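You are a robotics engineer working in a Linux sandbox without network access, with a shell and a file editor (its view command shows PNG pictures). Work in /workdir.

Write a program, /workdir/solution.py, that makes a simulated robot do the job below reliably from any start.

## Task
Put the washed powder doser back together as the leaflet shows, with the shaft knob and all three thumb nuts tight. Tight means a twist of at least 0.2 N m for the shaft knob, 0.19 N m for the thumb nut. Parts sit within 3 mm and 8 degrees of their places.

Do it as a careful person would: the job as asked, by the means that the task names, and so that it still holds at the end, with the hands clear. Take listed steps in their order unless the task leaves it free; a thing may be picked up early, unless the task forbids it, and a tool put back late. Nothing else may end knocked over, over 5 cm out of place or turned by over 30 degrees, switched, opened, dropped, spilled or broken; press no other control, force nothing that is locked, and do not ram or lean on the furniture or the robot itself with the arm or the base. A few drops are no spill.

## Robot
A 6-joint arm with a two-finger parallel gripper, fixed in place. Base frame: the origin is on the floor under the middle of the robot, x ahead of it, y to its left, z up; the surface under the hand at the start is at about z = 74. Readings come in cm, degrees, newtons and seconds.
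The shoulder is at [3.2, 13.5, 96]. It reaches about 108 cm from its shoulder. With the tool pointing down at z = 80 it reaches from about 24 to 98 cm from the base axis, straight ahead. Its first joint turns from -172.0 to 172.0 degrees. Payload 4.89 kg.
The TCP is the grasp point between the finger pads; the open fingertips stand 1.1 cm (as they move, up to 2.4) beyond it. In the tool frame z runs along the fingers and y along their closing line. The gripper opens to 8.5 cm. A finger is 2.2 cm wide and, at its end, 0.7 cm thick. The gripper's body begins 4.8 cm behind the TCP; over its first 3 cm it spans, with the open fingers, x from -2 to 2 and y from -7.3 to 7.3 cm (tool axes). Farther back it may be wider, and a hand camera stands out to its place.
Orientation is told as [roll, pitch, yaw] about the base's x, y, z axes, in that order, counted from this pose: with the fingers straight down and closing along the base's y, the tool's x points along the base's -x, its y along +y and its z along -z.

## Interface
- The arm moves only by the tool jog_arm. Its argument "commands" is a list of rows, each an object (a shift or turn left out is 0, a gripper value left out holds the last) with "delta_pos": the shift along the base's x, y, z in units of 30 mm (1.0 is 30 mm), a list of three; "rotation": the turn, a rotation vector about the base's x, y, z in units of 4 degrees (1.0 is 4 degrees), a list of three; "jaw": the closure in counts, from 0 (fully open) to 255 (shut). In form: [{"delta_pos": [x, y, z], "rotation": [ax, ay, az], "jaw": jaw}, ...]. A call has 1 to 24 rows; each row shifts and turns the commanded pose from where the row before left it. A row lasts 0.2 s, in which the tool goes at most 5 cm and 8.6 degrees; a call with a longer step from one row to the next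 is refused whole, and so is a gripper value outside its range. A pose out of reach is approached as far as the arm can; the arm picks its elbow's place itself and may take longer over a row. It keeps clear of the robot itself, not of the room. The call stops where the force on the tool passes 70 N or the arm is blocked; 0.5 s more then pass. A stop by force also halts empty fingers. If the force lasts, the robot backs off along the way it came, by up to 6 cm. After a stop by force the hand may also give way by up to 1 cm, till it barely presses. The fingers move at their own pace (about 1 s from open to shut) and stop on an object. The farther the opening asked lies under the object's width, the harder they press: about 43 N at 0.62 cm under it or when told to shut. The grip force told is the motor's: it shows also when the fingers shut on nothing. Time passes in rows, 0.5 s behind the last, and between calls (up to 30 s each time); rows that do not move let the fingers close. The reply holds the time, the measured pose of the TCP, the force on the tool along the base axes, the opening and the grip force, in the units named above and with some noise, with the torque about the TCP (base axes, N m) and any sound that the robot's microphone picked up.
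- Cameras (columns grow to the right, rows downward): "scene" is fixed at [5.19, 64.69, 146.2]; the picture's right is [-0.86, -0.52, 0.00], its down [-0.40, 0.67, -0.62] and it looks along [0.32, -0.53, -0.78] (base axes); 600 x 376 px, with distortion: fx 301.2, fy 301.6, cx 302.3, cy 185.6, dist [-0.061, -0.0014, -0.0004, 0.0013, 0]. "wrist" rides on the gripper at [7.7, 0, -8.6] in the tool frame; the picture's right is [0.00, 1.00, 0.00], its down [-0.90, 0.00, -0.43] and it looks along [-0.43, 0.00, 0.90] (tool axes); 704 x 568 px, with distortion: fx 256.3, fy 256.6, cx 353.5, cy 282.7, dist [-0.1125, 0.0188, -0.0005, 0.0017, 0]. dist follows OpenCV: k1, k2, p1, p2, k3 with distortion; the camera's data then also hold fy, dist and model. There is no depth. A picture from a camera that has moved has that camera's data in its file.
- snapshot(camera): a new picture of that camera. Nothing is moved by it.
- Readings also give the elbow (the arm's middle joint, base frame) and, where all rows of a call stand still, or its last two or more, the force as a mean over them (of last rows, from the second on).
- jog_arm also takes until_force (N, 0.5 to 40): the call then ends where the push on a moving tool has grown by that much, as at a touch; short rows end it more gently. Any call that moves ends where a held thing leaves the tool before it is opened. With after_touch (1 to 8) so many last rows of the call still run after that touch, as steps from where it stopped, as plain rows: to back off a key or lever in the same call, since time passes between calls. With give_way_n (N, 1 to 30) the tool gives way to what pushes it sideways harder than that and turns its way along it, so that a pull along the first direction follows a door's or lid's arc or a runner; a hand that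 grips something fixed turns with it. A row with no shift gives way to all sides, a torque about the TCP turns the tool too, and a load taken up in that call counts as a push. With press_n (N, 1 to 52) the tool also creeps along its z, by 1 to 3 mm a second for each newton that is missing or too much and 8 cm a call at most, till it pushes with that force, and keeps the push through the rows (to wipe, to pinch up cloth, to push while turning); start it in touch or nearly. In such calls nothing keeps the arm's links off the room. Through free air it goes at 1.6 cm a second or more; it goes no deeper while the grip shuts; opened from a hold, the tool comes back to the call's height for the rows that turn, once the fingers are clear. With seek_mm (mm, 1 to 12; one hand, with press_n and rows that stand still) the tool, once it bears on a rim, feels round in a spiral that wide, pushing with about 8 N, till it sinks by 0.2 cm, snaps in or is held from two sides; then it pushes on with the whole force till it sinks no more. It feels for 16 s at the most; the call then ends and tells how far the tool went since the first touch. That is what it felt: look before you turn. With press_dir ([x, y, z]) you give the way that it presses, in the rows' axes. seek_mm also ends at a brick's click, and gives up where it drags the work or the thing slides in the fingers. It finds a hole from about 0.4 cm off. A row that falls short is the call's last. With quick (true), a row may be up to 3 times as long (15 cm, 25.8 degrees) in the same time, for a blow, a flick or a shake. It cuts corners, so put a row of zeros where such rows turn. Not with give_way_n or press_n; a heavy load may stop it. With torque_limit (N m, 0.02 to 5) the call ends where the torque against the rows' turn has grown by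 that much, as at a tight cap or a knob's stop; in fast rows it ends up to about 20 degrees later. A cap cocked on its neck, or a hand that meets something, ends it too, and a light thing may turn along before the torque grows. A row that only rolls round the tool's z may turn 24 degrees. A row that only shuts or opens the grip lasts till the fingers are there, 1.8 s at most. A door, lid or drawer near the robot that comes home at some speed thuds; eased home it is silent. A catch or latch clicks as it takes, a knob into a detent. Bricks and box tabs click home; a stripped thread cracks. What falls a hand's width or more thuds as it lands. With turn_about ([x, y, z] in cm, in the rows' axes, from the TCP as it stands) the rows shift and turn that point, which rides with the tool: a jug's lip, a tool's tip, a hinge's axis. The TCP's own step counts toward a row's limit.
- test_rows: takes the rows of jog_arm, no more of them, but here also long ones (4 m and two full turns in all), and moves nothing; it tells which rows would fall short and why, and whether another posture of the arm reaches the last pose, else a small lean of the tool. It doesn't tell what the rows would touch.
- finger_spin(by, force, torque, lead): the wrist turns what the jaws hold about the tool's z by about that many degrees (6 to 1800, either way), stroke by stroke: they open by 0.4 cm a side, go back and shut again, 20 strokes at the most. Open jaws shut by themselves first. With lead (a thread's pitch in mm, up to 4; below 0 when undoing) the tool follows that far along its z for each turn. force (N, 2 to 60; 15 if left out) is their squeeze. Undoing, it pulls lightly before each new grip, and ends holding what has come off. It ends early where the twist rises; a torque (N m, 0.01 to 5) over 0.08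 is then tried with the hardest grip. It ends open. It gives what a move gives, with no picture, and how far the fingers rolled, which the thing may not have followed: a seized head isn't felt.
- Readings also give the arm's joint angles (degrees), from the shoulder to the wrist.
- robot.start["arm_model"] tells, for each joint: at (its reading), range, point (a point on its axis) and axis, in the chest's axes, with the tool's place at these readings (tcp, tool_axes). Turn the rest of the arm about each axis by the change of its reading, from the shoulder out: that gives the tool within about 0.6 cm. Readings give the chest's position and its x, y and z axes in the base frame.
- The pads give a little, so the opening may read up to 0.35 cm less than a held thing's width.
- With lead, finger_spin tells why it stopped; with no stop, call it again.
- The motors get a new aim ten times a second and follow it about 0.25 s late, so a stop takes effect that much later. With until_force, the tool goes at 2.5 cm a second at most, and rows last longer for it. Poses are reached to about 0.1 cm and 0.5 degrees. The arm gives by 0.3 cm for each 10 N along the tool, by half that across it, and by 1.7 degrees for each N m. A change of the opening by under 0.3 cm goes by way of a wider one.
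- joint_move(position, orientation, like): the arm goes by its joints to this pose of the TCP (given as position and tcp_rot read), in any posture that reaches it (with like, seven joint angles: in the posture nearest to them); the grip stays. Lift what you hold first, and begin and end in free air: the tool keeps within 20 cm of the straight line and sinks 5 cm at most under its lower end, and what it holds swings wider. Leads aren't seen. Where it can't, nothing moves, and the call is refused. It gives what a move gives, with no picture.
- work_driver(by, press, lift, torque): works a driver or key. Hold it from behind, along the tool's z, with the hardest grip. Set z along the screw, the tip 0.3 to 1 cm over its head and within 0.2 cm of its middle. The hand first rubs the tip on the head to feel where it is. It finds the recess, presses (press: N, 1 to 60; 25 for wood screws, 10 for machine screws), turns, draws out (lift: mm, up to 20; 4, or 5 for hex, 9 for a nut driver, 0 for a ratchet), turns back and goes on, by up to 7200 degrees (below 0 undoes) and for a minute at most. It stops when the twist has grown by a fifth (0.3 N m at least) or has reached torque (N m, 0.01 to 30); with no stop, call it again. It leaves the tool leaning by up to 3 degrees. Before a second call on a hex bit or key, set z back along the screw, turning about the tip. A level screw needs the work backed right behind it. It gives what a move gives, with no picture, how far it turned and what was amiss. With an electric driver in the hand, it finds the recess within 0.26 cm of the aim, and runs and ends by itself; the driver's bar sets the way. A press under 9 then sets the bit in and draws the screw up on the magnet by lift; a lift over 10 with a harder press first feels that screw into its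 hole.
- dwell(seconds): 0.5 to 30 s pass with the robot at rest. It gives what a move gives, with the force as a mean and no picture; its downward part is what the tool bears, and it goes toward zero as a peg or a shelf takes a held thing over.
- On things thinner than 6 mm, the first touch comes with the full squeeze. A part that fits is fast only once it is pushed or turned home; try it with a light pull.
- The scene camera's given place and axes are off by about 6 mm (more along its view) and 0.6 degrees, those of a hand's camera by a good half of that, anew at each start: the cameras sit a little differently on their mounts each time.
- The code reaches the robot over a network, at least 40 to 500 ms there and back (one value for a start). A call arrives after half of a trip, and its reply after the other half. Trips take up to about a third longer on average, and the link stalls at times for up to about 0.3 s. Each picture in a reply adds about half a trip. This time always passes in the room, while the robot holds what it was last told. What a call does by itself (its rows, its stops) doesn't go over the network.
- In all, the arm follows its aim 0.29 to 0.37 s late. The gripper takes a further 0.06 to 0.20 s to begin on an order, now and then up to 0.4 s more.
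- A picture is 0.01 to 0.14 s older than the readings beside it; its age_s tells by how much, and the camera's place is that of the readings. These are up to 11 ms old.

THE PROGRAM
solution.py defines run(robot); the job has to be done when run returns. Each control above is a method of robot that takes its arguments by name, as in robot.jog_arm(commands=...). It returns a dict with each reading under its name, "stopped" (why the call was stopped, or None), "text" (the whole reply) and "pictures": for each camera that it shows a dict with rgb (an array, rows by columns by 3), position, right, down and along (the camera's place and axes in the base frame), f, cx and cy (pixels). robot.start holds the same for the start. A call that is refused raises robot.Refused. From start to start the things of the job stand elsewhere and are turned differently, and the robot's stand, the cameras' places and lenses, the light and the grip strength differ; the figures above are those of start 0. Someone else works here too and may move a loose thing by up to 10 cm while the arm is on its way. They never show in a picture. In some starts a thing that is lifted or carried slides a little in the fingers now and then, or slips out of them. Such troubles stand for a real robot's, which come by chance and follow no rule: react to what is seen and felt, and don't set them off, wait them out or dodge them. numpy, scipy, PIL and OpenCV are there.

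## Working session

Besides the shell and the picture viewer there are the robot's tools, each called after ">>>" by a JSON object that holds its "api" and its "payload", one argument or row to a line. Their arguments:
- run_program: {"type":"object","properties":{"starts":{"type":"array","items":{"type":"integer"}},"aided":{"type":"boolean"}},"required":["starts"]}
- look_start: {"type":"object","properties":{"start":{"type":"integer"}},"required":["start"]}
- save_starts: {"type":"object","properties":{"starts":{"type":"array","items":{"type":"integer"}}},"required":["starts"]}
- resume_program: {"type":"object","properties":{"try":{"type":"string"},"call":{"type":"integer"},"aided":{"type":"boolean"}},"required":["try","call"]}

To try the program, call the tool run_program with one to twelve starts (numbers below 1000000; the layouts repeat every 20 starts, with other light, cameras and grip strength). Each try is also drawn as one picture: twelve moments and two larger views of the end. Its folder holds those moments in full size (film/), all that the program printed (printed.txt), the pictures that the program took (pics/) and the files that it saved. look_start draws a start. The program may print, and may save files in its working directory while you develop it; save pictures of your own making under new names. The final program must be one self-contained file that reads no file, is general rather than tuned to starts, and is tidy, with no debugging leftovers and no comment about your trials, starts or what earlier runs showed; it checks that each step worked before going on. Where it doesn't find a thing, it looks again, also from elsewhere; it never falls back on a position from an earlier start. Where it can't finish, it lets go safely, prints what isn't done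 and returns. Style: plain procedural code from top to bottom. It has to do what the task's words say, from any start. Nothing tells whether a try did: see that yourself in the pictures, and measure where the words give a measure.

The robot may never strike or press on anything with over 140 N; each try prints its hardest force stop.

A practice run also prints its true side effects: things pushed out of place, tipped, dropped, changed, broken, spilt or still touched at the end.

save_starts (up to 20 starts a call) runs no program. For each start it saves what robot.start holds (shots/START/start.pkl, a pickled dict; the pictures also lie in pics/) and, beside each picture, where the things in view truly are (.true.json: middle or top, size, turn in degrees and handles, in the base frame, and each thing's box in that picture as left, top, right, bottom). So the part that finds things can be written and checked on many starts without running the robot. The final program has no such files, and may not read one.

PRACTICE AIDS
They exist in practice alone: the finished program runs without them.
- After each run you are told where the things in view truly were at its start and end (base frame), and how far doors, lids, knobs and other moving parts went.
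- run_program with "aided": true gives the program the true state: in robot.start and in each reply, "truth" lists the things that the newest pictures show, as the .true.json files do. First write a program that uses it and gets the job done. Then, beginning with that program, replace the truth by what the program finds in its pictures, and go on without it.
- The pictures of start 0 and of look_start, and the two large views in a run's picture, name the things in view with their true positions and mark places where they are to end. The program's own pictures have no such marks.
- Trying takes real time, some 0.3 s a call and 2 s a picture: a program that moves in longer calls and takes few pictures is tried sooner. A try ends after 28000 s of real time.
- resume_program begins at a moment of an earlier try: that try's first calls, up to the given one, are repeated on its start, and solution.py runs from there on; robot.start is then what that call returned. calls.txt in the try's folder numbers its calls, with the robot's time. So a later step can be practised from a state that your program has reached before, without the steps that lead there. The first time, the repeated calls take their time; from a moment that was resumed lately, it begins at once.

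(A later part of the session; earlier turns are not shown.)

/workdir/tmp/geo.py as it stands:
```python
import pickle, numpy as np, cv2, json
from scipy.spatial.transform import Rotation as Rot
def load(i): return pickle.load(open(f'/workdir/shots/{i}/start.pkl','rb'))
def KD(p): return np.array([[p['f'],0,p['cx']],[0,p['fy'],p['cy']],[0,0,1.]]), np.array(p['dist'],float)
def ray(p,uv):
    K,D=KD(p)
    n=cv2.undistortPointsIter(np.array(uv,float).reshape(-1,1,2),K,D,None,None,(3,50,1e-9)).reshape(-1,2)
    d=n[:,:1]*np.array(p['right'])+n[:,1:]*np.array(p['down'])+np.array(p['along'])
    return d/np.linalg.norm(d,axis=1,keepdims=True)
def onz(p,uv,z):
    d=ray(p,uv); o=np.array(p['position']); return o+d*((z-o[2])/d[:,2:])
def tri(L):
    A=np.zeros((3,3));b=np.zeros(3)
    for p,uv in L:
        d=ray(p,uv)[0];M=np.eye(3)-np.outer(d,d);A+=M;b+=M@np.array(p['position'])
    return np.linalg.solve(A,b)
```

View /workdir/tmp/v.png

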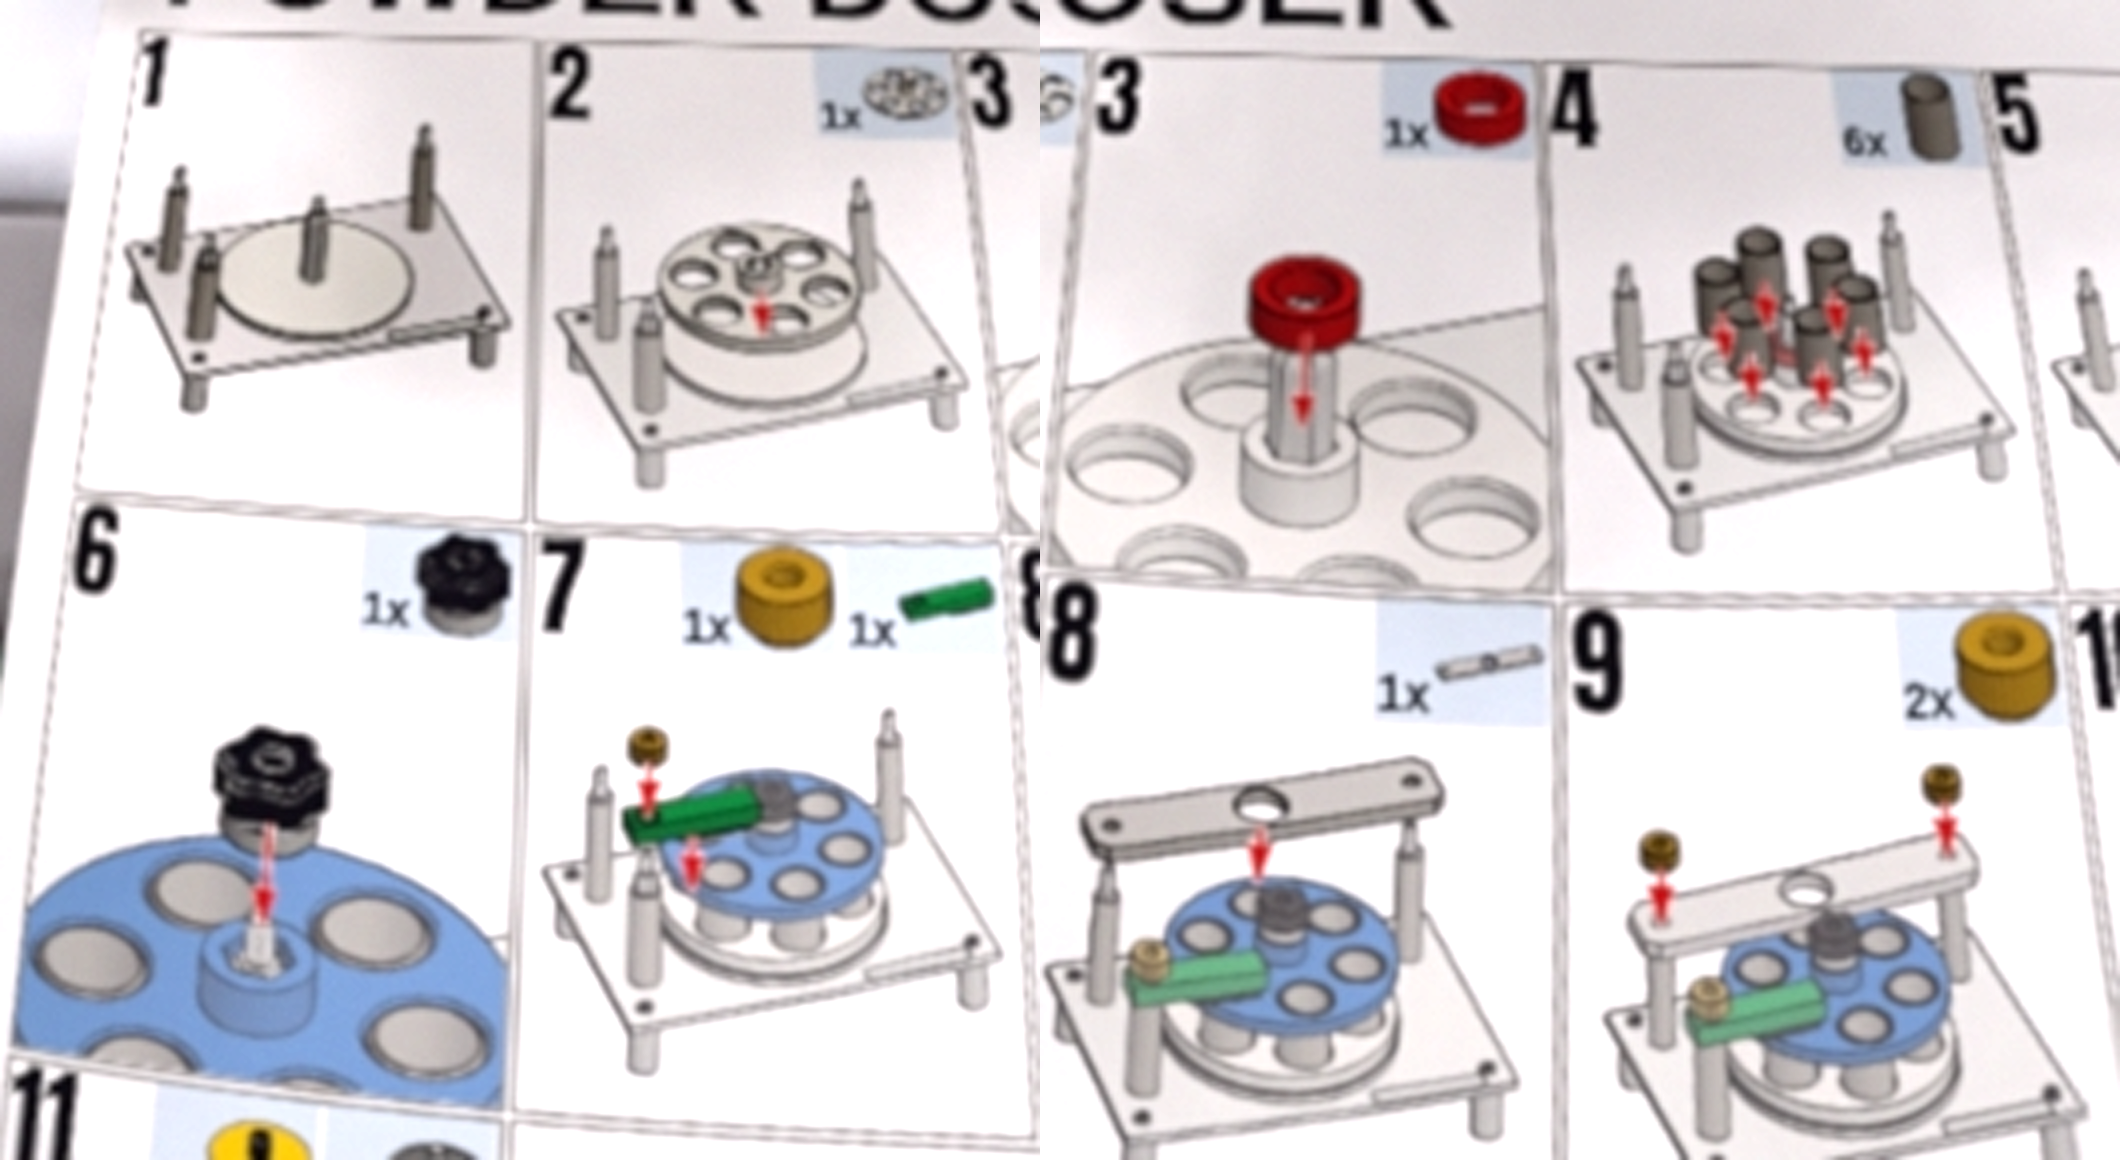

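View /workdir/tmp/v2.png

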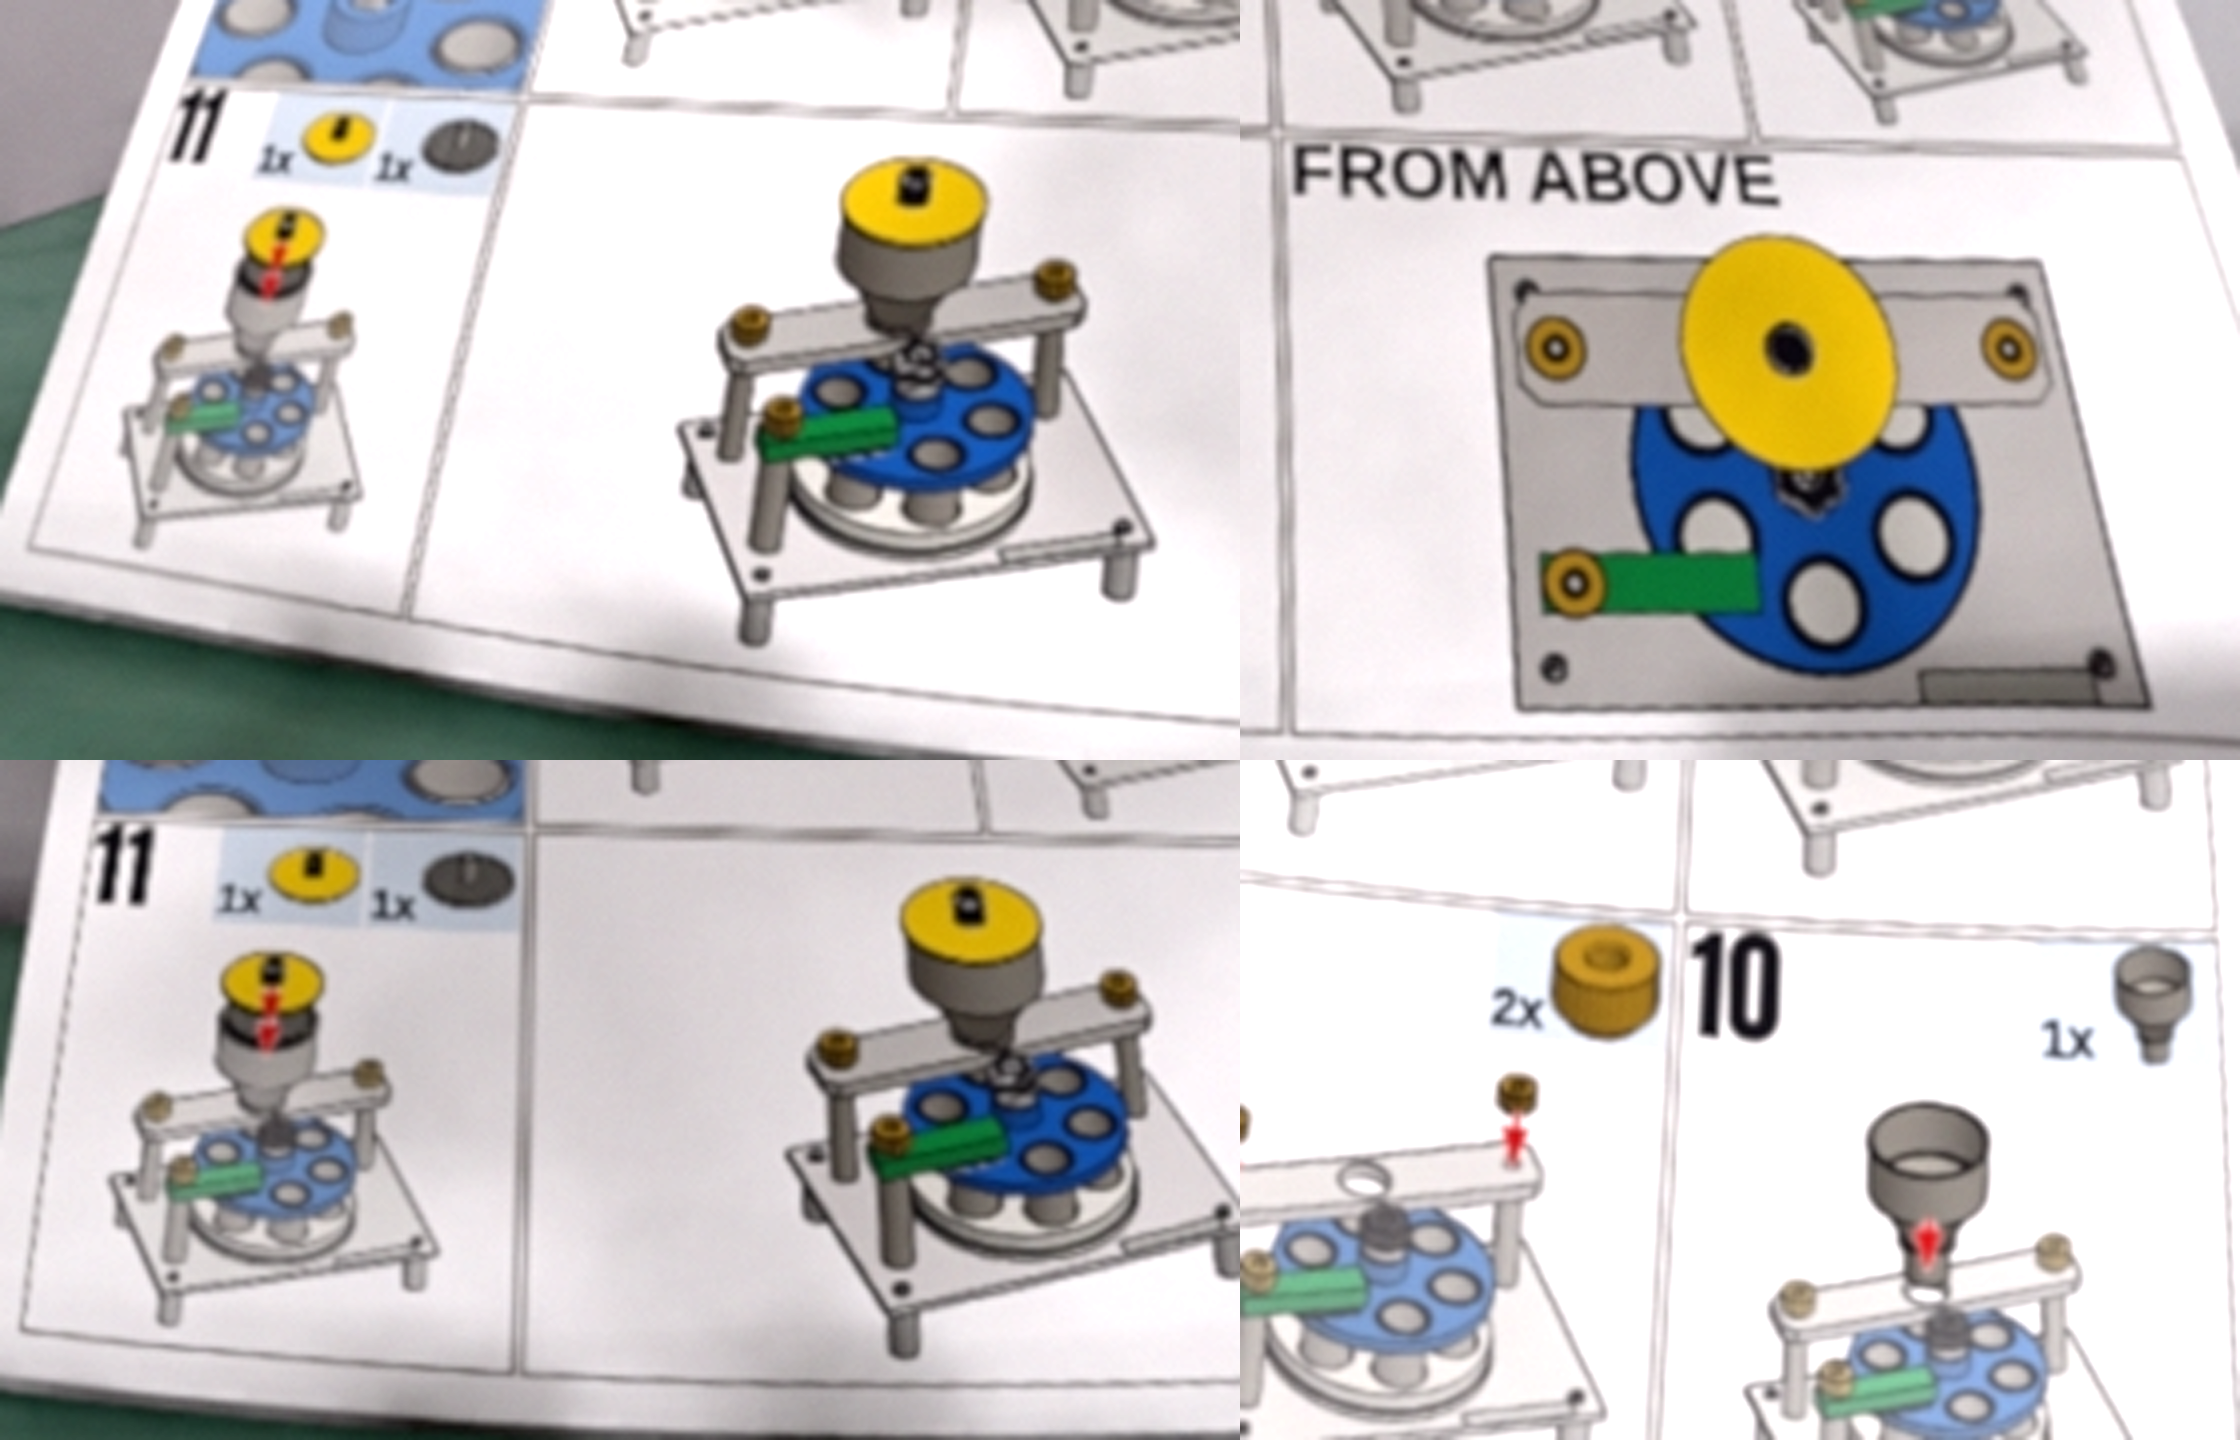

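```bash
cd /workdir; cat > tmp/a.py <<'E'
import sys; sys.path.insert(0,'tmp')
from geo import *
s=load(4); w=s['pictures']['wrist']; sc=s['pictures']['scene']
print(onz(w,[(253,281),(181,241),(319,238),(323,322),(188,322)],78))
print(onz(w,[(262,342),(430,345)],74))
for i in range(20):
    seen={}
    for c in ['scene','wrist']:
        for t in json.load(open(f'shots/{i}/pics/000_{c}.true.json'))['things']:
            seen[(t['name'],tuple(t['centre']))]=t
    d=sorted([(round(np.hypot(*c[:2]),1),n) for n,c in seen])
    print(i,d[:2],d[-3:])
    if i==4: print(list(seen))
E
python3 tmp/a.py
```

```text
[[53.15830858 15.10179725 78.        ]
 [45.46567945  3.15967902 78.        ]
 [45.32795485 27.56305166 78.        ]
 [61.88365692 27.38827764 78.        ]
 [62.35664836 -0.43811016 78.        ]]
[[70.1637003  12.69436172 74.        ]
 [70.91556414 50.48049283 74.        ]]
0 [(np.float64(33.6), 'hopper lid'), (np.float64(36.7), 'blue dosing disc')] [(np.float64(81.5), 'dosing sleeve'), (np.float64(85.3), 'dosing sleeve'), (np.float64(89.1), 'spacer ring')]
1 [(np.float64(43.8), 'hopper bridge'), (np.float64(46.5), 'blue dosing disc')] [(np.float64(79.0), 'thumb nut'), (np.float64(79.7), 'dosing sleeve'), (np.float64(88.2), 'shaft knob')]
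2 [(np.float64(54.2), 'blue dosing disc'), (np.float64(55.2), 'hopper lid')] [(np.float64(95.8), 'dosing sleeve'), (np.float64(101.6), 'dosing sleeve'), (np.float64(105.6), 'shaft knob')]
3 [(np.float64(42.2), 'blue dosing disc'), (np.float64(44.5), 'hopper lid')] [(np.float64(85.2), 'dosing sleeve'), (np.float64(90.7), 'thumb nut'), (np.float64(95.0), 'shaft knob')]
4 [(np.float64(35.6), 'blue dosing disc'), (np.float64(37.0), 'powder wiper')] [(np.float64(78.5), 'dosing sleeve'), (np.float64(82.7), 'dosing sleeve'), (np.float64(84.2), 'dosing sleeve')]
[('white dosing disc', (35.7, 39.1, 75.3)), ('blue dosing disc', (35.4, -3.8, 75.1)), ('dosing sleeve', (65.3, 53.1, 76.3)), ('dosing sleeve', (65.0, 36.8, 76.3)), ('dosing sleeve', (44.9, 54.3, 76.3)), ('dosing sleeve', (64.7, 23.1, 76.3)), ('dosing sleeve', (63.0, 46.8, 76.3)), ('dosing sleeve', (54.1, 62.5, 76.3)), ('spacer ring', (50.6, 42.3, 74.6)), ('powder wiper', (31.5, -19.5, 75.1)), ('hopper bridge', (36.1, 14.6, 74.5)), ('steel hopper', (78.1, 1.0, 79.6)), ('lump screen', (61.6, -35.8, 75.5)), ('hopper lid', (33.6, -33.0, 75.5)), ('shaft knob', (47.6, 60.0, 75.1)), ('thumb nut', (34.2, 24.6, 74.8))]
5 [(np.float64(40.6), 'hopper lid'), (np.float64(43.7), 'dosing sleeve')] [(np.float64(92.1), 'shaft knob'), (np.float64(93.6), 'dosing sleeve'), (np.float64(96.1), 'spacer ring')]
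6 [(np.float64(40.6), 'blue dosing disc'), (np.float64(42.6), 'hopper lid')] [(np.float64(82.0), 'dosing sleeve'), (np.float64(84.2), 'dosing sleeve'), (np.float64(86.5), 'dosing sleeve')]
7 [(np.float64(33.0), 'hopper lid'), (np.float64(40.4), 'blue dosing disc')] [(np.float64(74.8), 'dosing sleeve'), (np.float64(79.2), 'dosing sleeve'), (np.float64(83.8), 'shaft knob')]
8 [(np.float64(41.0), 'blue dosing disc'), (np.float64(42.4), 'hopper bridge')] [(np.float64(74.3), 'dosing sleeve'), (np.float64(77.6), 'steel hopper'), (np.float64(77.9), 'spacer ring')]
9 [(np.float64(32.8), 'dosing sleeve'), (np.float64(38.3), 'blue dosing disc')] [(np.float64(72.3), 'thumb nut'), (np.float64(76.5), 'spacer ring'), (np.float64(79.5), 'dosing sleeve')]
10 [(np.float64(37.8), 'blue dosing disc'), (np.float64(38.8), 'hopper lid')] [(np.float64(86.5), 'dosing sleeve'), (np.float64(88.9), 'dosing sleeve'), (np.float64(91.9), 'dosing sleeve')]
11 [(np.float64(33.9), 'hopper bridge'), (np.float64(39.9), 'blue dosing disc')] [(np.float64(75.2), 'dosing sleeve'), (np.float64(75.6), 'dosing sleeve'), (np.float64(86.0), 'shaft knob')]
12 [(np.float64(48.5), 'blue dosing disc'), (np.float64(49.1), 'lump screen')] [(np.float64(92.5), 'shaft knob'), (np.float64(95.5), 'dosing sleeve'), (np.float64(108.6), 'dosing sleeve')]
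13 [(np.float64(39.9), 'blue dosing disc'), (np.float64(44.5), 'hopper bridge')] [(np.float64(83.4), 'dosing sleeve'), (np.float64(89.8), 'shaft knob'), (np.float64(89.8), 'spacer ring')]
14 [(np.float64(49.6), 'blue dosing disc'), (np.float64(55.1), 'dosing sleeve')] [(np.float64(79.0), 'thumb nut'), (np.float64(85.1), 'dosing sleeve'), (np.float64(85.7), 'hopper bridge')]
15 [(np.float64(45.0), 'blue dosing disc'), (np.float64(50.7), 'hopper bridge')] [(np.float64(81.0), 'dosing sleeve'), (np.float64(89.8), 'dosing sleeve'), (np.float64(91.5), 'shaft knob')]
16 [(np.float64(41.6), 'powder wiper'), (np.float64(42.3), 'hopper lid')] [(np.float64(84.4), 'dosing sleeve'), (np.float64(87.2), 'dosing sleeve'), (np.float64(88.6), 'spacer ring')]
17 [(np.float64(44.0), 'blue dosing disc'), (np.float64(44.3), 'dosing sleeve')] [(np.float64(89.4), 'dosing sleeve'), (np.float64(96.5), 'dosing sleeve'), (np.float64(97.3), 'dosing sleeve')]
18 [(np.float64(63.6), 'dosing sleeve'), (np.float64(70.1), 'white dosing disc')] [(np.float64(96.3), 'lump screen'), (np.float64(96.7), 'dosing sleeve'), (np.float64(103.0), 'steel hopper')]
19 [(np.float64(38.1), 'thumb nut'), (np.float64(46.2), 'hopper bridge')] [(np.float64(78.9), 'spacer ring'), (np.float64(80.7), 'dosing sleeve'), (np.float64(81.0), 'dosing sleeve')]
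```

```bash
cd /workdir; cat > tmp/lib0.py <<'E'
import numpy as np, cv2, pickle, time
from scipy.spatial.transform import Rotation as Rot
DOWN=np.diag([-1.,1,-1])
class S: pass
def upd(r):
    S.r=r; S.p=np.array(r['position'],float); S.R=Rot.from_euler('xyz',r['tcp_rot'],degrees=True).as_matrix()
    return r
def eul(*a): return Rot.from_euler('xyz',a,degrees=True).as_matrix()
def goto(robot,p,R=None,jaw=None,step=4.0,rstep=7.5,hold=0,**kw):
    R=S.R if R is None else R
    p=np.array(p,float)
    e0=Rot.from_matrix(S.R).as_euler('xyz',degrees=True); e1=Rot.from_matrix(R).as_euler('xyz',degrees=True)
    e0[2]=S.r['joint angles'][0]-S.r['joint angles'][6]+((e0[2]-(S.r['joint angles'][0]-S.r['joint angles'][6])+180)%360-180)
    j1=np.degrees(np.arctan2(p[1],p[0])-np.arcsin(13.3/np.hypot(p[0],p[1])))
    e1[2]=j1+(e1[2]-j1+180)%360-180
    dp=p-S.p
    n=max(1,int(np.ceil(max(np.linalg.norm(dp)/step,np.linalg.norm(e1-e0)/rstep))))
    Rs=[eul(*(e0+(e1-e0)*k/n)) for k in range(n+1)]
    rows=[{'delta_pos':list(dp/n/3),'rotation':list(np.degrees(Rot.from_matrix(Rs[k+1]@Rs[k].T).as_rotvec())/4)} for k in range(n)]+[{} for _ in range(hold)]
    if jaw is not None: rows[0]['jaw']=jaw
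    for k in range(0,len(rows),24):
        r=upd(robot.jog_arm(commands=rows[k:k+24],**kw))
        if r['stopped']: print('STOP',r['text']); break
    return r
def save(name,obj): pickle.dump(obj,open(name+'.pkl','wb'))
CAM=np.array([7.7,0,-8.6])
def viewpose(t,yaw,dist,slant,pitch):
    # camera looks at t along a direction slanted by `slant` from straight down, tool pitched outward by `pitch`
    Z=eul(0,0,yaw); R=eul(0,-pitch,yaw)
    d=Z@np.array([np.sin(np.radians(slant)),0,-np.cos(np.radians(slant))])
    return np.array(t)-d*dist-R@DOWN@CAM,R
E
cat tmp/lib0.py > solution.py; cat >> solution.py <<'E'
def run(robot):
    upd(robot.start)
    out=[]
    def shot(name,t,yaw,dist,slant,pitch,via=None):
        p,R=viewpose(t,yaw,dist,slant,pitch)
        if via:
            goto(robot,[*S.p[:2],max(via,S.p[2])]); goto(robot,[*p[:2],max(via,p[2])],R)
        r=goto(robot,p,R,hold=2)
        print(name,p.round(2),(S.p-p).round(2),r['tcp_rot'],r['stopped'])
        q=robot.snapshot(camera='wrist')
        out.append(dict(name=name,r=r,pic=q['pictures']['wrist'],truth=q.get('truth')))
    B=np.array([53.3,15.1,79.])
    for yaw in (0,80,150,-60,-140):
        shot('base',B,yaw,26,8,0)
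    shot('base',B+[0,0,2],-80,24,45,30,via=97)
    shot('base',B+[0,0,2],0,26,55,40,via=97)
    shot('base',B+[0,0,2],70,24,45,30,via=97)
    shot('shaft',B+[0,0,5],0,14,15,0,via=97)
    shot('shaft',B+[0,0,5],0,15,60,40)
    shot('post',[49.5,25.3,85],60,14,55,35,via=97)
    for name,t,d,yaws in (('white',(35.7,39.1,75.3),15,(40,130)),('ring',(50.6,42.3,74.6),16,(0,)),('knob',(47.6,60,75.1),16,(90,)),('sleeve',(54.1,62.5,77),14,(130,)),
        ('nut',(34.2,24.6,74.8),13,(90,)),('bridge',(34.1,14.6,74.5),17,(-90,90)),('blue',(35.4,-3.8,75.1),15,(-90,0)),('wiper',(31.5,-19.5,75.1),14,(-160,15,-75)),
        ('lid',(33.6,-33,75.5),15,(-20,)),('screen',(61.6,-35.8,75.5),15,(0,)),('rest',(46,-3,75),16,(-10,80)),('hopper',(78.1,1,82),20,(50,))):
        for yaw in yaws:
            shot(name,t,yaw,d,8,0,via=95)
            shot(name,t,yaw,d+2,55,35)
    goto(robot,[*S.p[:2],100]);goto(robot,[50,0,105],eul(0,0,0))
    save('geo',out)
E
```

```text
(no output)
```

>>> {"api": "run_program", "payload": {
  "starts": [4]
}}

```text
start 4: the program ran to its end; ended at 223 s after 146 calls; force stops 0; side effects: none; picture: runs/004_start4/film.png
truly, at the start (base frame, cm): white dosing disc middle [35.7, 39.1, 75.3], turned -68.0 degrees; blue dosing disc middle [35.4, -3.8, 75.1], turned 8.0 degrees; dosing sleeve middle [65.3, 53.1, 76.3], turned -155.0 degrees; dosing sleeve middle [65.0, 36.8, 76.3], turned -173.0 degrees; dosing sleeve middle [44.9, 54.3, 76.3], turned 68.0 degrees; dosing sleeve middle [64.7, 23.1, 76.3], turned 32.0 degrees; dosing sleeve middle [63.0, 46.8, 76.3], turned -168.0 degrees; dosing sleeve middle [54.1, 62.5, 76.3], turned -157.0 degrees; spacer ring middle [50.6, 42.3, 74.6], turned -14.0 degrees; powder wiper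 middle [31.5, -19.5, 75.1], turned -75.0 degrees; hopper bridge middle [36.1, 14.6, 74.5], turned 0.0 degrees; steel hopper middle [78.1, 1.0, 79.6], turned -81.0 degrees; lump screen middle [61.6, -35.8, 75.5], turned 0.0 degrees; hopper lid middle [33.6, -33.0, 75.5], turned -42.0 degrees; shaft knob middle [47.6, 60.0, 75.1], turned 170.0 degrees; thumb nut middle [34.2, 24.6, 74.8], turned -159.0 degrees
truly, at the end (base frame, cm): white dosing disc middle [35.7, 39.1, 75.3], turned -68.0 degrees; blue dosing disc middle [35.4, -3.8, 75.1], turned 8.0 degrees; dosing sleeve middle [65.3, 53.1, 76.3], turned -155.0 degrees; dosing sleeve middle [65.0, 36.8, 76.3], turned -173.0 degrees; dosing sleeve middle [44.9, 54.3, 76.3], turned 68.0 degrees; dosing sleeve middle [64.7, 23.1, 76.3], turned 32.0 degrees; dosing sleeve middle [63.0, 46.8, 76.3], turned -168.0 degrees; dosing sleeve middle [54.1, 62.5, 76.3], turned -157.0 degrees; spacer ring middle [50.6, 42.3, 74.6], turned -14.0 degrees; powder wiper middle [31.5, -19.5, 75.1], turned -75.0 degrees; hopper bridge middle [36.1, 14.6, 74.5], turned 0.0 degrees; steel hopper middle [78.1, 1.0, 79.6], turned -81.0 degrees; lump screen middle [61.6, -35.8, 75.5], turned 0.0 degrees; hopper lid middle [33.6, -33.0, 75.5], turned -42.0 degrees; shaft knob middle [47.6, 60.0, 75.1], turned 170.0 degrees; thumb nut middle [34.2, 24.6, 74.8], turned -159.0 degrees
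1.55] [ 0.2  -0.12  0.22] [0.2, -0.1, 39.9] None
white [33.64 37.37 82.42] [0.05 0.21 0.01] [0.0, -35.1, 40.0] None
white [32.09 43.4  81.55] [-0.12 -0.15  0.04] [-0.2, 0.0, 129.9] None
white [37.43 37.04 82.42] [ 0.21 -0.    0.12] [-0.1, -35.2, 130.2] None
ring [56.07 42.3  81.84] [ 0.13  0.05 -0.16] [0.1, 0.3, -0.1] None
ring [47.1 42.3 82.3] [-0.3  -0.08  0.2 ] [-0.1, -35.2, 0.5] None
knob [47.6  65.47 82.34] [ 0.09  0.25 -0.13] [-0.2, -0.2, 89.8] None
knob [47.6 56.5 82.8] [-0.05 -0.1   0.22] [0.1, -35.1, 89.9] None
sleeve [50.4  66.91 82.26] [ 0.09 -0.08  0.17] [-0.2, -0.2, 130.0] None
sleeve [55.3  61.07 83.55] [-0.08  0.03  0.03] [-0.3, -34.8, 130.2] None
nut [34.2  30.49 79.07] [ 0.    0.23 -0.03] [0.0, 0.3, 89.9] None
nut [34.2  23.55 80.78] [0.27 0.2  0.25] [-0.2, -34.9, 90.5] None
bridge [34.1   9.27 82.73] [ 0.02 -0.31  0.1 ] [0.0, -0.2, -90.1] None
bridge [34.1  18.92 82.77] [-0.09  0.32 -0.06] [0.1, -35.0, -89.9] None
bridge [34.1  19.93 82.73] [0.02 0.15 0.12] [-0.2, 0.1, 90.0] None
bridge [34.1  10.28 82.77] [ 0.15 -0.06 -0.12] [0.1, -35.0, 90.1] None
blue [35.4  -9.41 81.35] [0.2  0.38 0.38] [0.1, -0.3, -89.9] None
blue [35.4  -1.11 82.22] [-0.14 -0.33 -0.45] [0.0, -34.8, -90.2] None
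blue [41.01 -3.8  81.35] [0.05 0.08 0.08] [0.3, 0.0, -0.3] None
blue [32.71 -3.8  82.22] [ 5.06  0.02 -0.54] [0.0, -13.4, -0.3] None
wiper [ 26.1  -21.47  80.36] [ 0.02  0.09 -0.15] [-0.1, -0.1, -160.2] None
wiper [ 33.25 -18.86  81.65] [-0.02 -0.08  0.2 ] [0.2, -35.1, -159.8] None
wiper [ 37.06 -18.01  80.36] [ 0.03 -0.29  0.05] [0.0, -0.2, 15.3] None
wiper [ 29.7  -19.98  81.65] [ 1.57  0.56 -0.29] [0.1, -27.6, 14.9] None
wiper [ 32.99 -25.06  80.36] [-0.08 -0.25  0.06] [0.4, -0.1, -75.2] None
wiper [ 31.02 -17.7   81.65] [ 0.89 -3.23 -0.54] [-0.1, -18.8, -74.9] None
lid [ 38.87 -34.92  81.75] [ 0.04 -0.16 -0.04] [-0.1, -0.1, -20.0] None
lid [ 31.08 -32.08  82.62] [-0.01 -0.03  0.01] [0.0, -34.9, -20.0] None
screen [ 67.21 -35.8   81.75] [-0.13  0.19  0.25] [-0.1, -0.1, 0.1] None
screen [ 58.91 -35.8   82.62] [-0.02  0.07  0.09] [0.1, -34.9, -0.4] None
rest [51.39 -3.95 82.24] [0.09 0.05 0.1 ] [0.3, 0.0, -10.0] None
rest [42.55 -2.39 82.7 ] [ 1.9  -0.48 -0.36] [0.2, -27.8, -10.4] None
rest [46.95  2.39 82.24] [-0.15 -0.   -0.13] [-0.3, -0.1, 80.0] None
rest [45.39 -6.45 82.7 ] [0.22 0.05 0.08] [0.2, -35.1, 80.0] None
hopper [81.26  4.77 93.21] [-0.02 -0.07  0.02] [-0.1, -0.1, 49.9] None
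hopper [73.74 -4.19 91.99] [ 0.03 -0.23 -0.09] [-0.1, -34.7, 50.3] None
```

```bash
cd /workdir; cat > tmp/a.py <<'E'
import sys; sys.path.insert(0,'tmp')
from geo import *
L=pickle.load(open('runs/004_start4/geo.pkl','rb'))
print([(i,o['name']) for i,o in enumerate(L)])
def cr(i,s=1.6):
    im=L[i]['pic']['rgb'][0:400,152:552,::-1]
    im=cv2.resize(im,None,fx=s,fy=s,interpolation=cv2.INTER_CUBIC).copy(); cv2.putText(im,str(i),(5,25),0,1,(0,0,255),2); return im
cv2.imwrite('tmp/v.png',np.vstack([np.hstack([cr(i) for i in r]) for r in ([0,2,5],[6,8,9])]))
cv2.imwrite('tmp/v2.png',np.vstack([np.hstack([cr(i,1.2) for i in r]) for r in ([10,11,12,15],[16,17,18,19],[20,21,22,23])]))
E
python3 tmp/a.py
```

```text
[(0, 'base'), (1, 'base'), (2, 'base'), (3, 'base'), (4, 'base'), (5, 'base'), (6, 'base'), (7, 'base'), (8, 'shaft'), (9, 'shaft'), (10, 'post'), (11, 'white'), (12, 'white'), (13, 'white'), (14, 'white'), (15, 'ring'), (16, 'ring'), (17, 'knob'), (18, 'knob'), (19, 'sleeve'), (20, 'sleeve'), (21, 'nut'), (22, 'nut'), (23, 'bridge'), (24, 'bridge'), (25, 'bridge'), (26, 'bridge'), (27, 'blue'), (28, 'blue'), (29, 'blue'), (30, 'blue'), (31, 'wiper'), (32, 'wiper'), (33, 'wiper'), (34, 'wiper'), (35, 'wiper'), (36, 'wiper'), (37, 'lid'), (38, 'lid'), (39, 'screen'), (40, 'screen'), (41, 'rest'), (42, 'rest'), (43, 'rest'), (44, 'rest'), (45, 'hopper'), (46, 'hopper')]
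```

View /workdir/tmp/v.png

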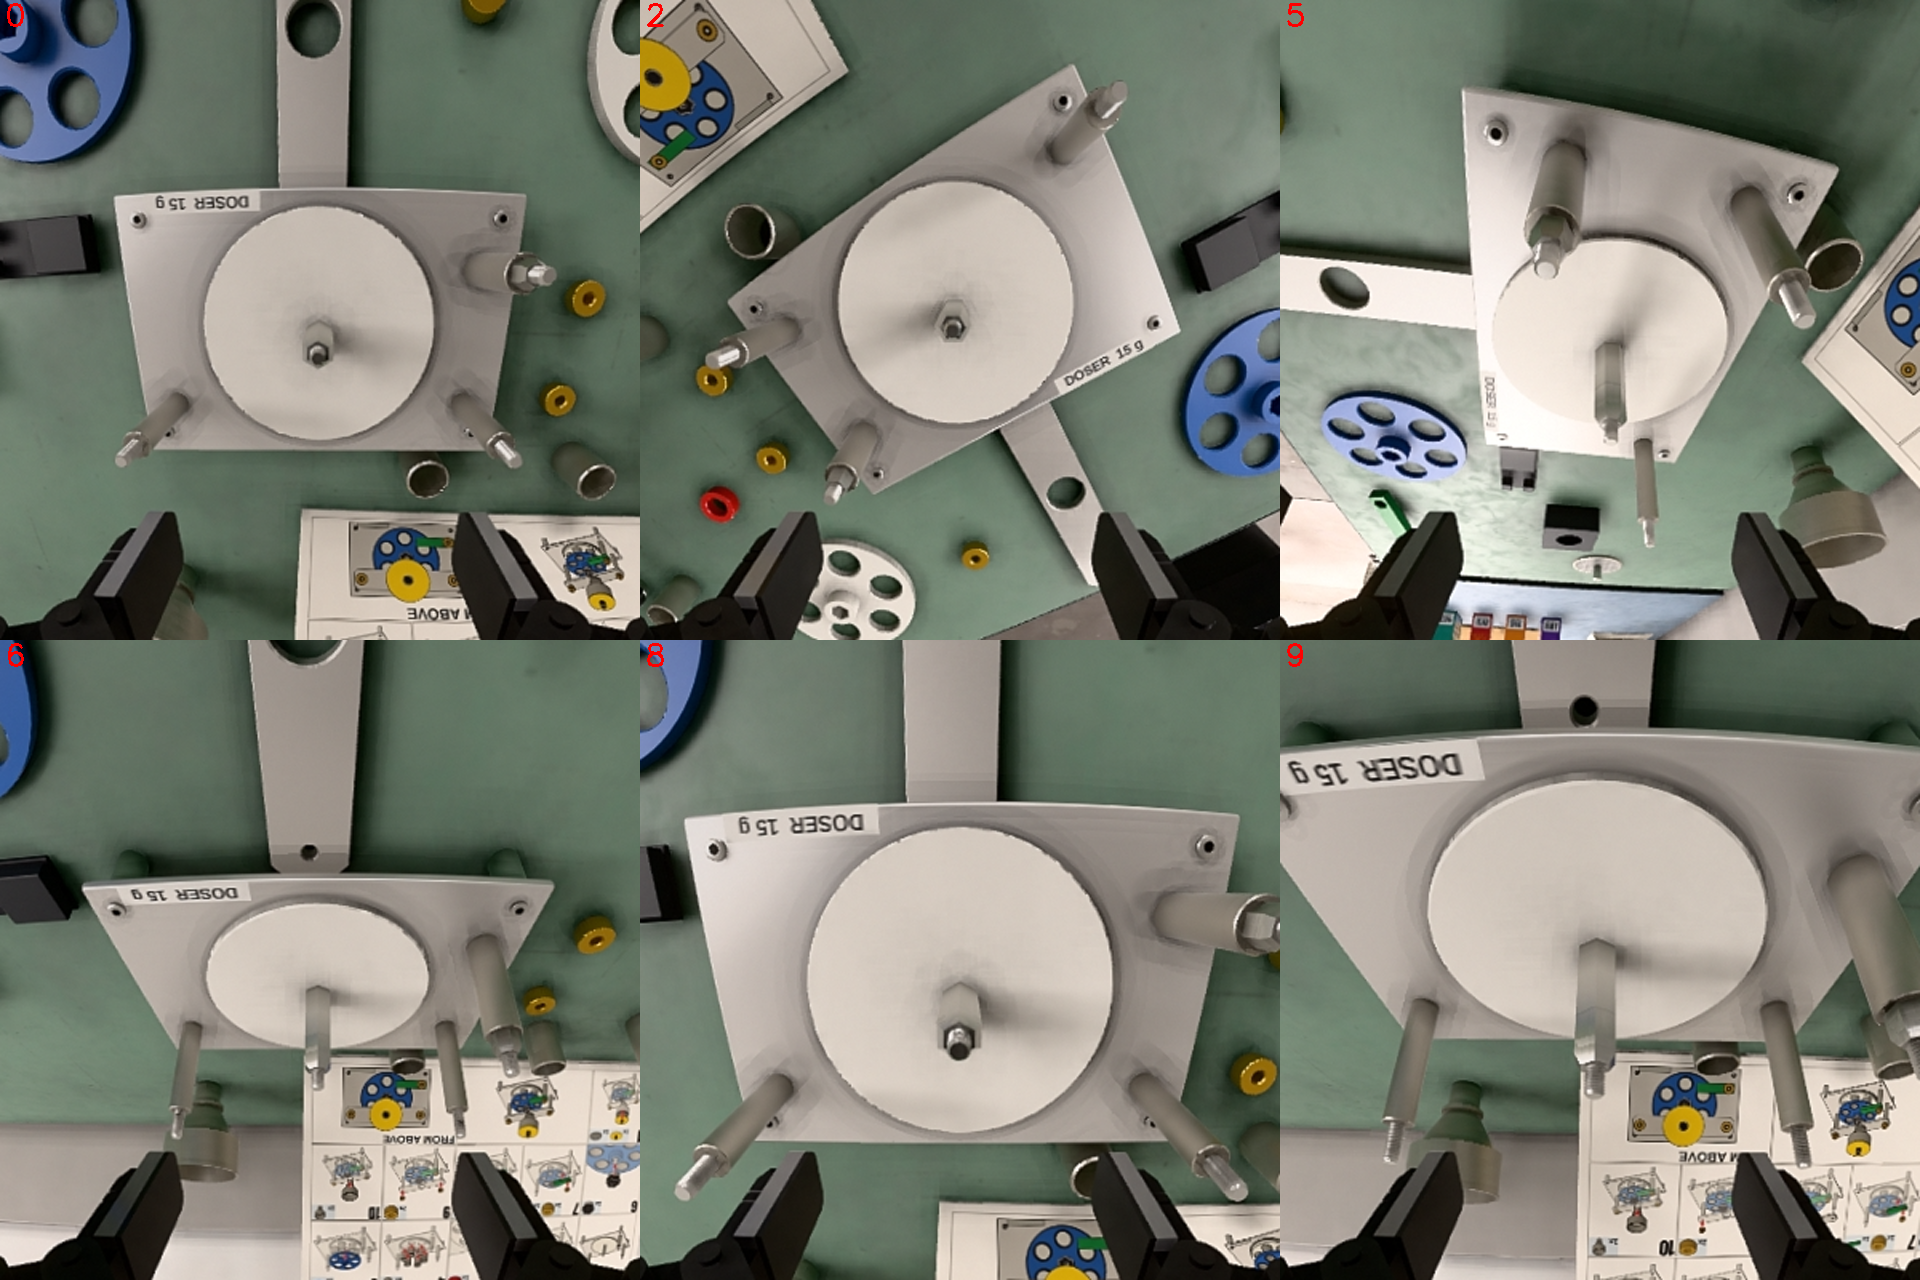

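View /workdir/tmp/v2.png

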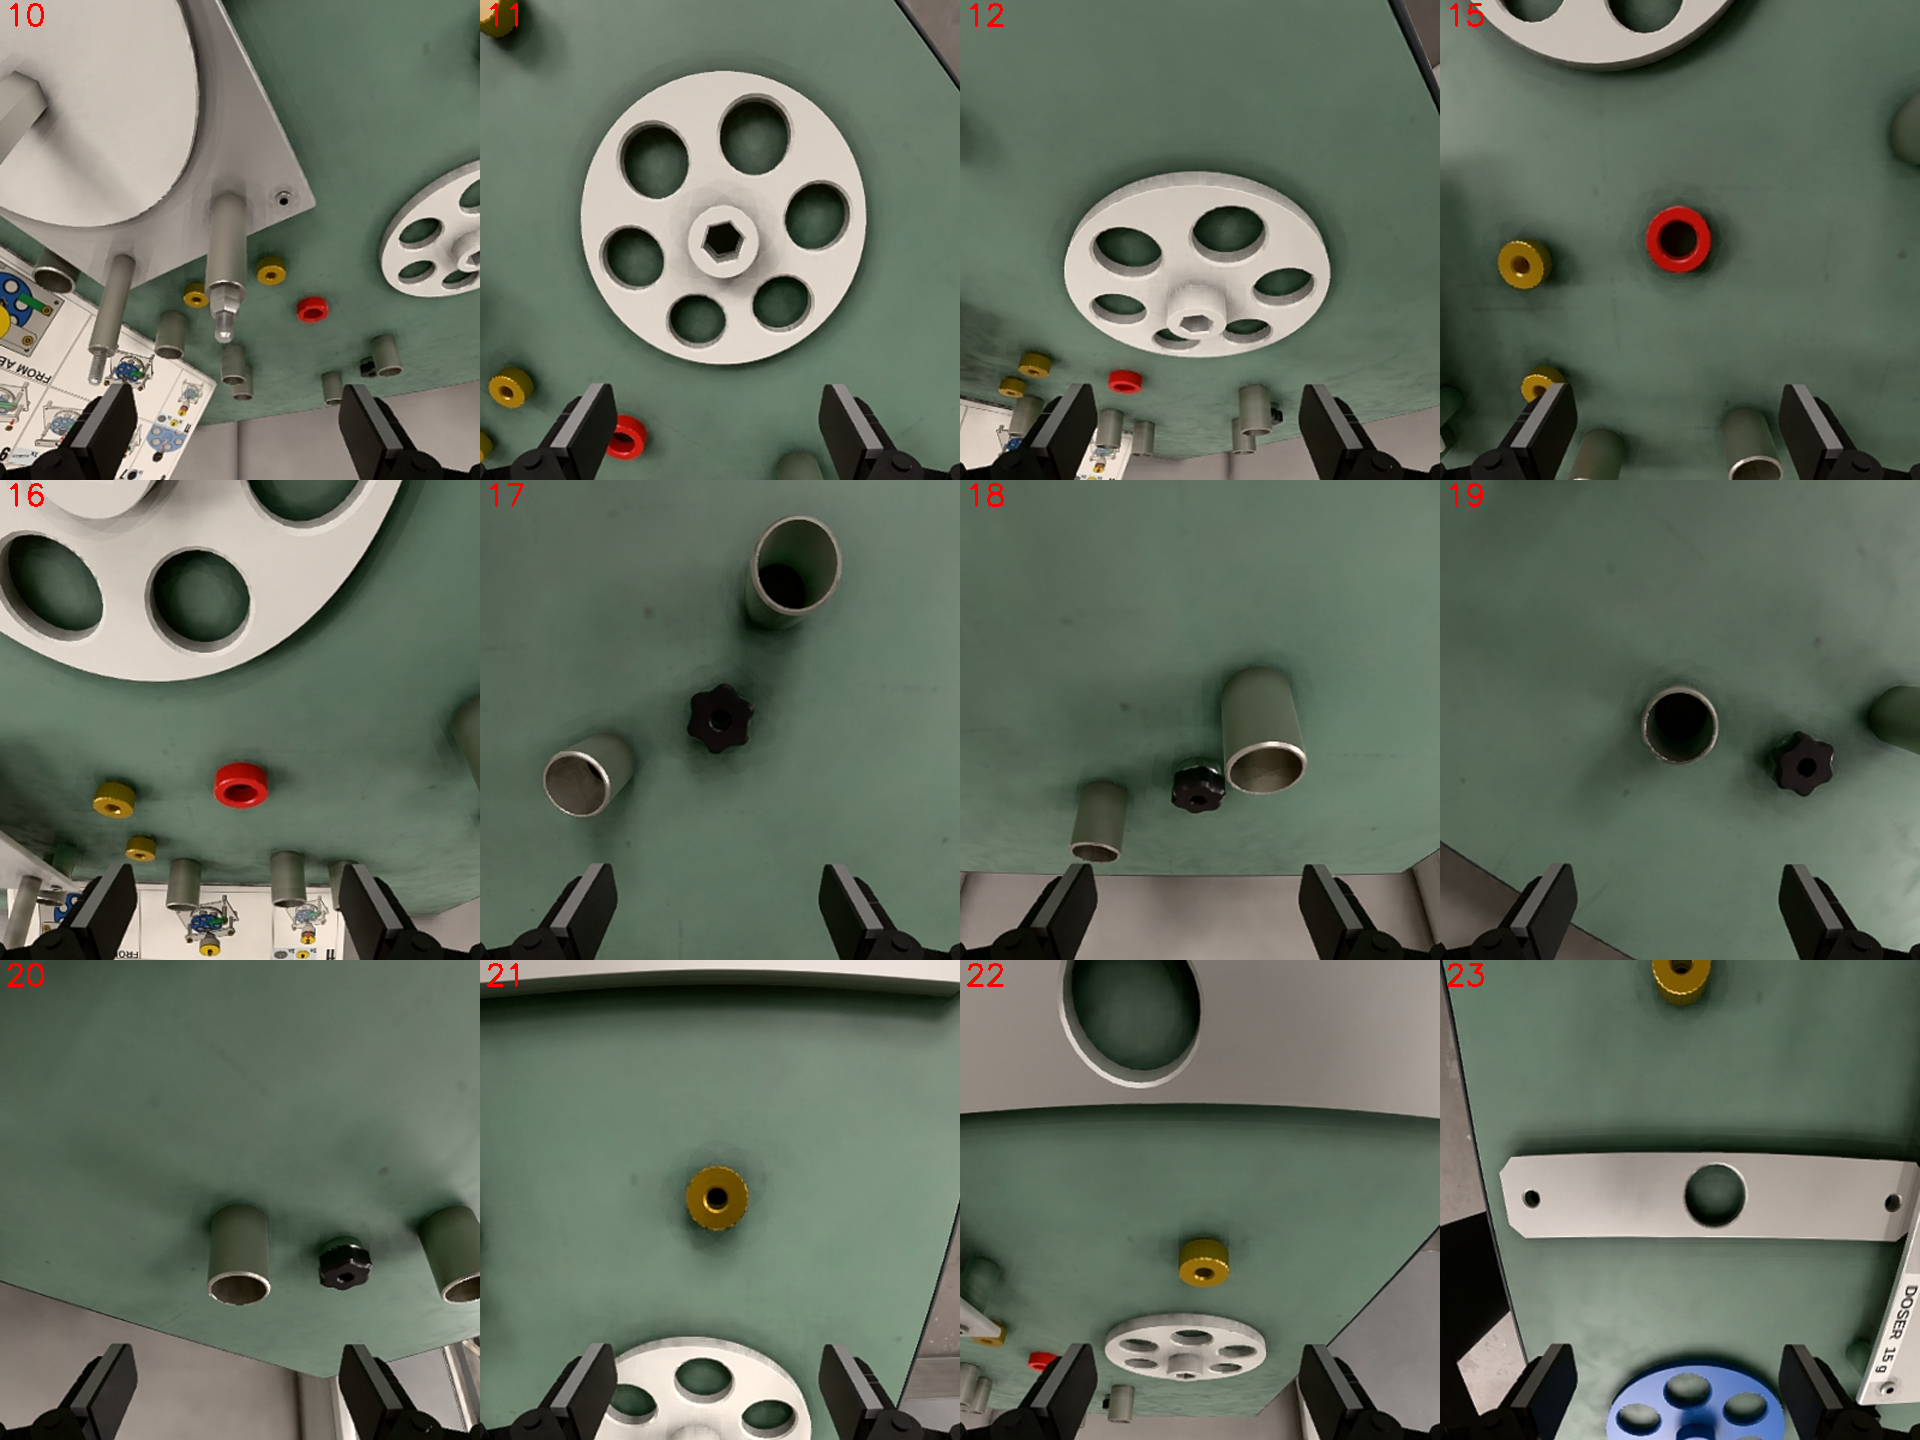

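```bash
cd /workdir; cat > tmp/a.py <<'E'
import sys; sys.path.insert(0,'tmp')
from geo import *
L=pickle.load(open('runs/004_start4/geo.pkl','rb'))
def cr(i,h=110,cy=210):
    im=L[i]['pic']['rgb'][cy-h:cy+h,352-h:352+h,::-1]
    im=(255*(im/255.)**0.7).astype(np.uint8)
    im=cv2.resize(im,(440,440),interpolation=cv2.INTER_CUBIC).copy(); cv2.putText(im,str(i),(5,25),0,1,(0,0,255),2); return im
rows=[[cr(27,140),cr(28,130,240),cr(31,120),cr(32,90,250)],[cr(33,120),cr(34,90,250),cr(37),cr(38,90,250)],[cr(39),cr(40,90,250),cr(45),cr(46,110,240)]]
cv2.imwrite('tmp/v.png',np.vstack([np.hstack(r) for r in rows]))
E
python3 tmp/a.py
```

```text
(no output)
```

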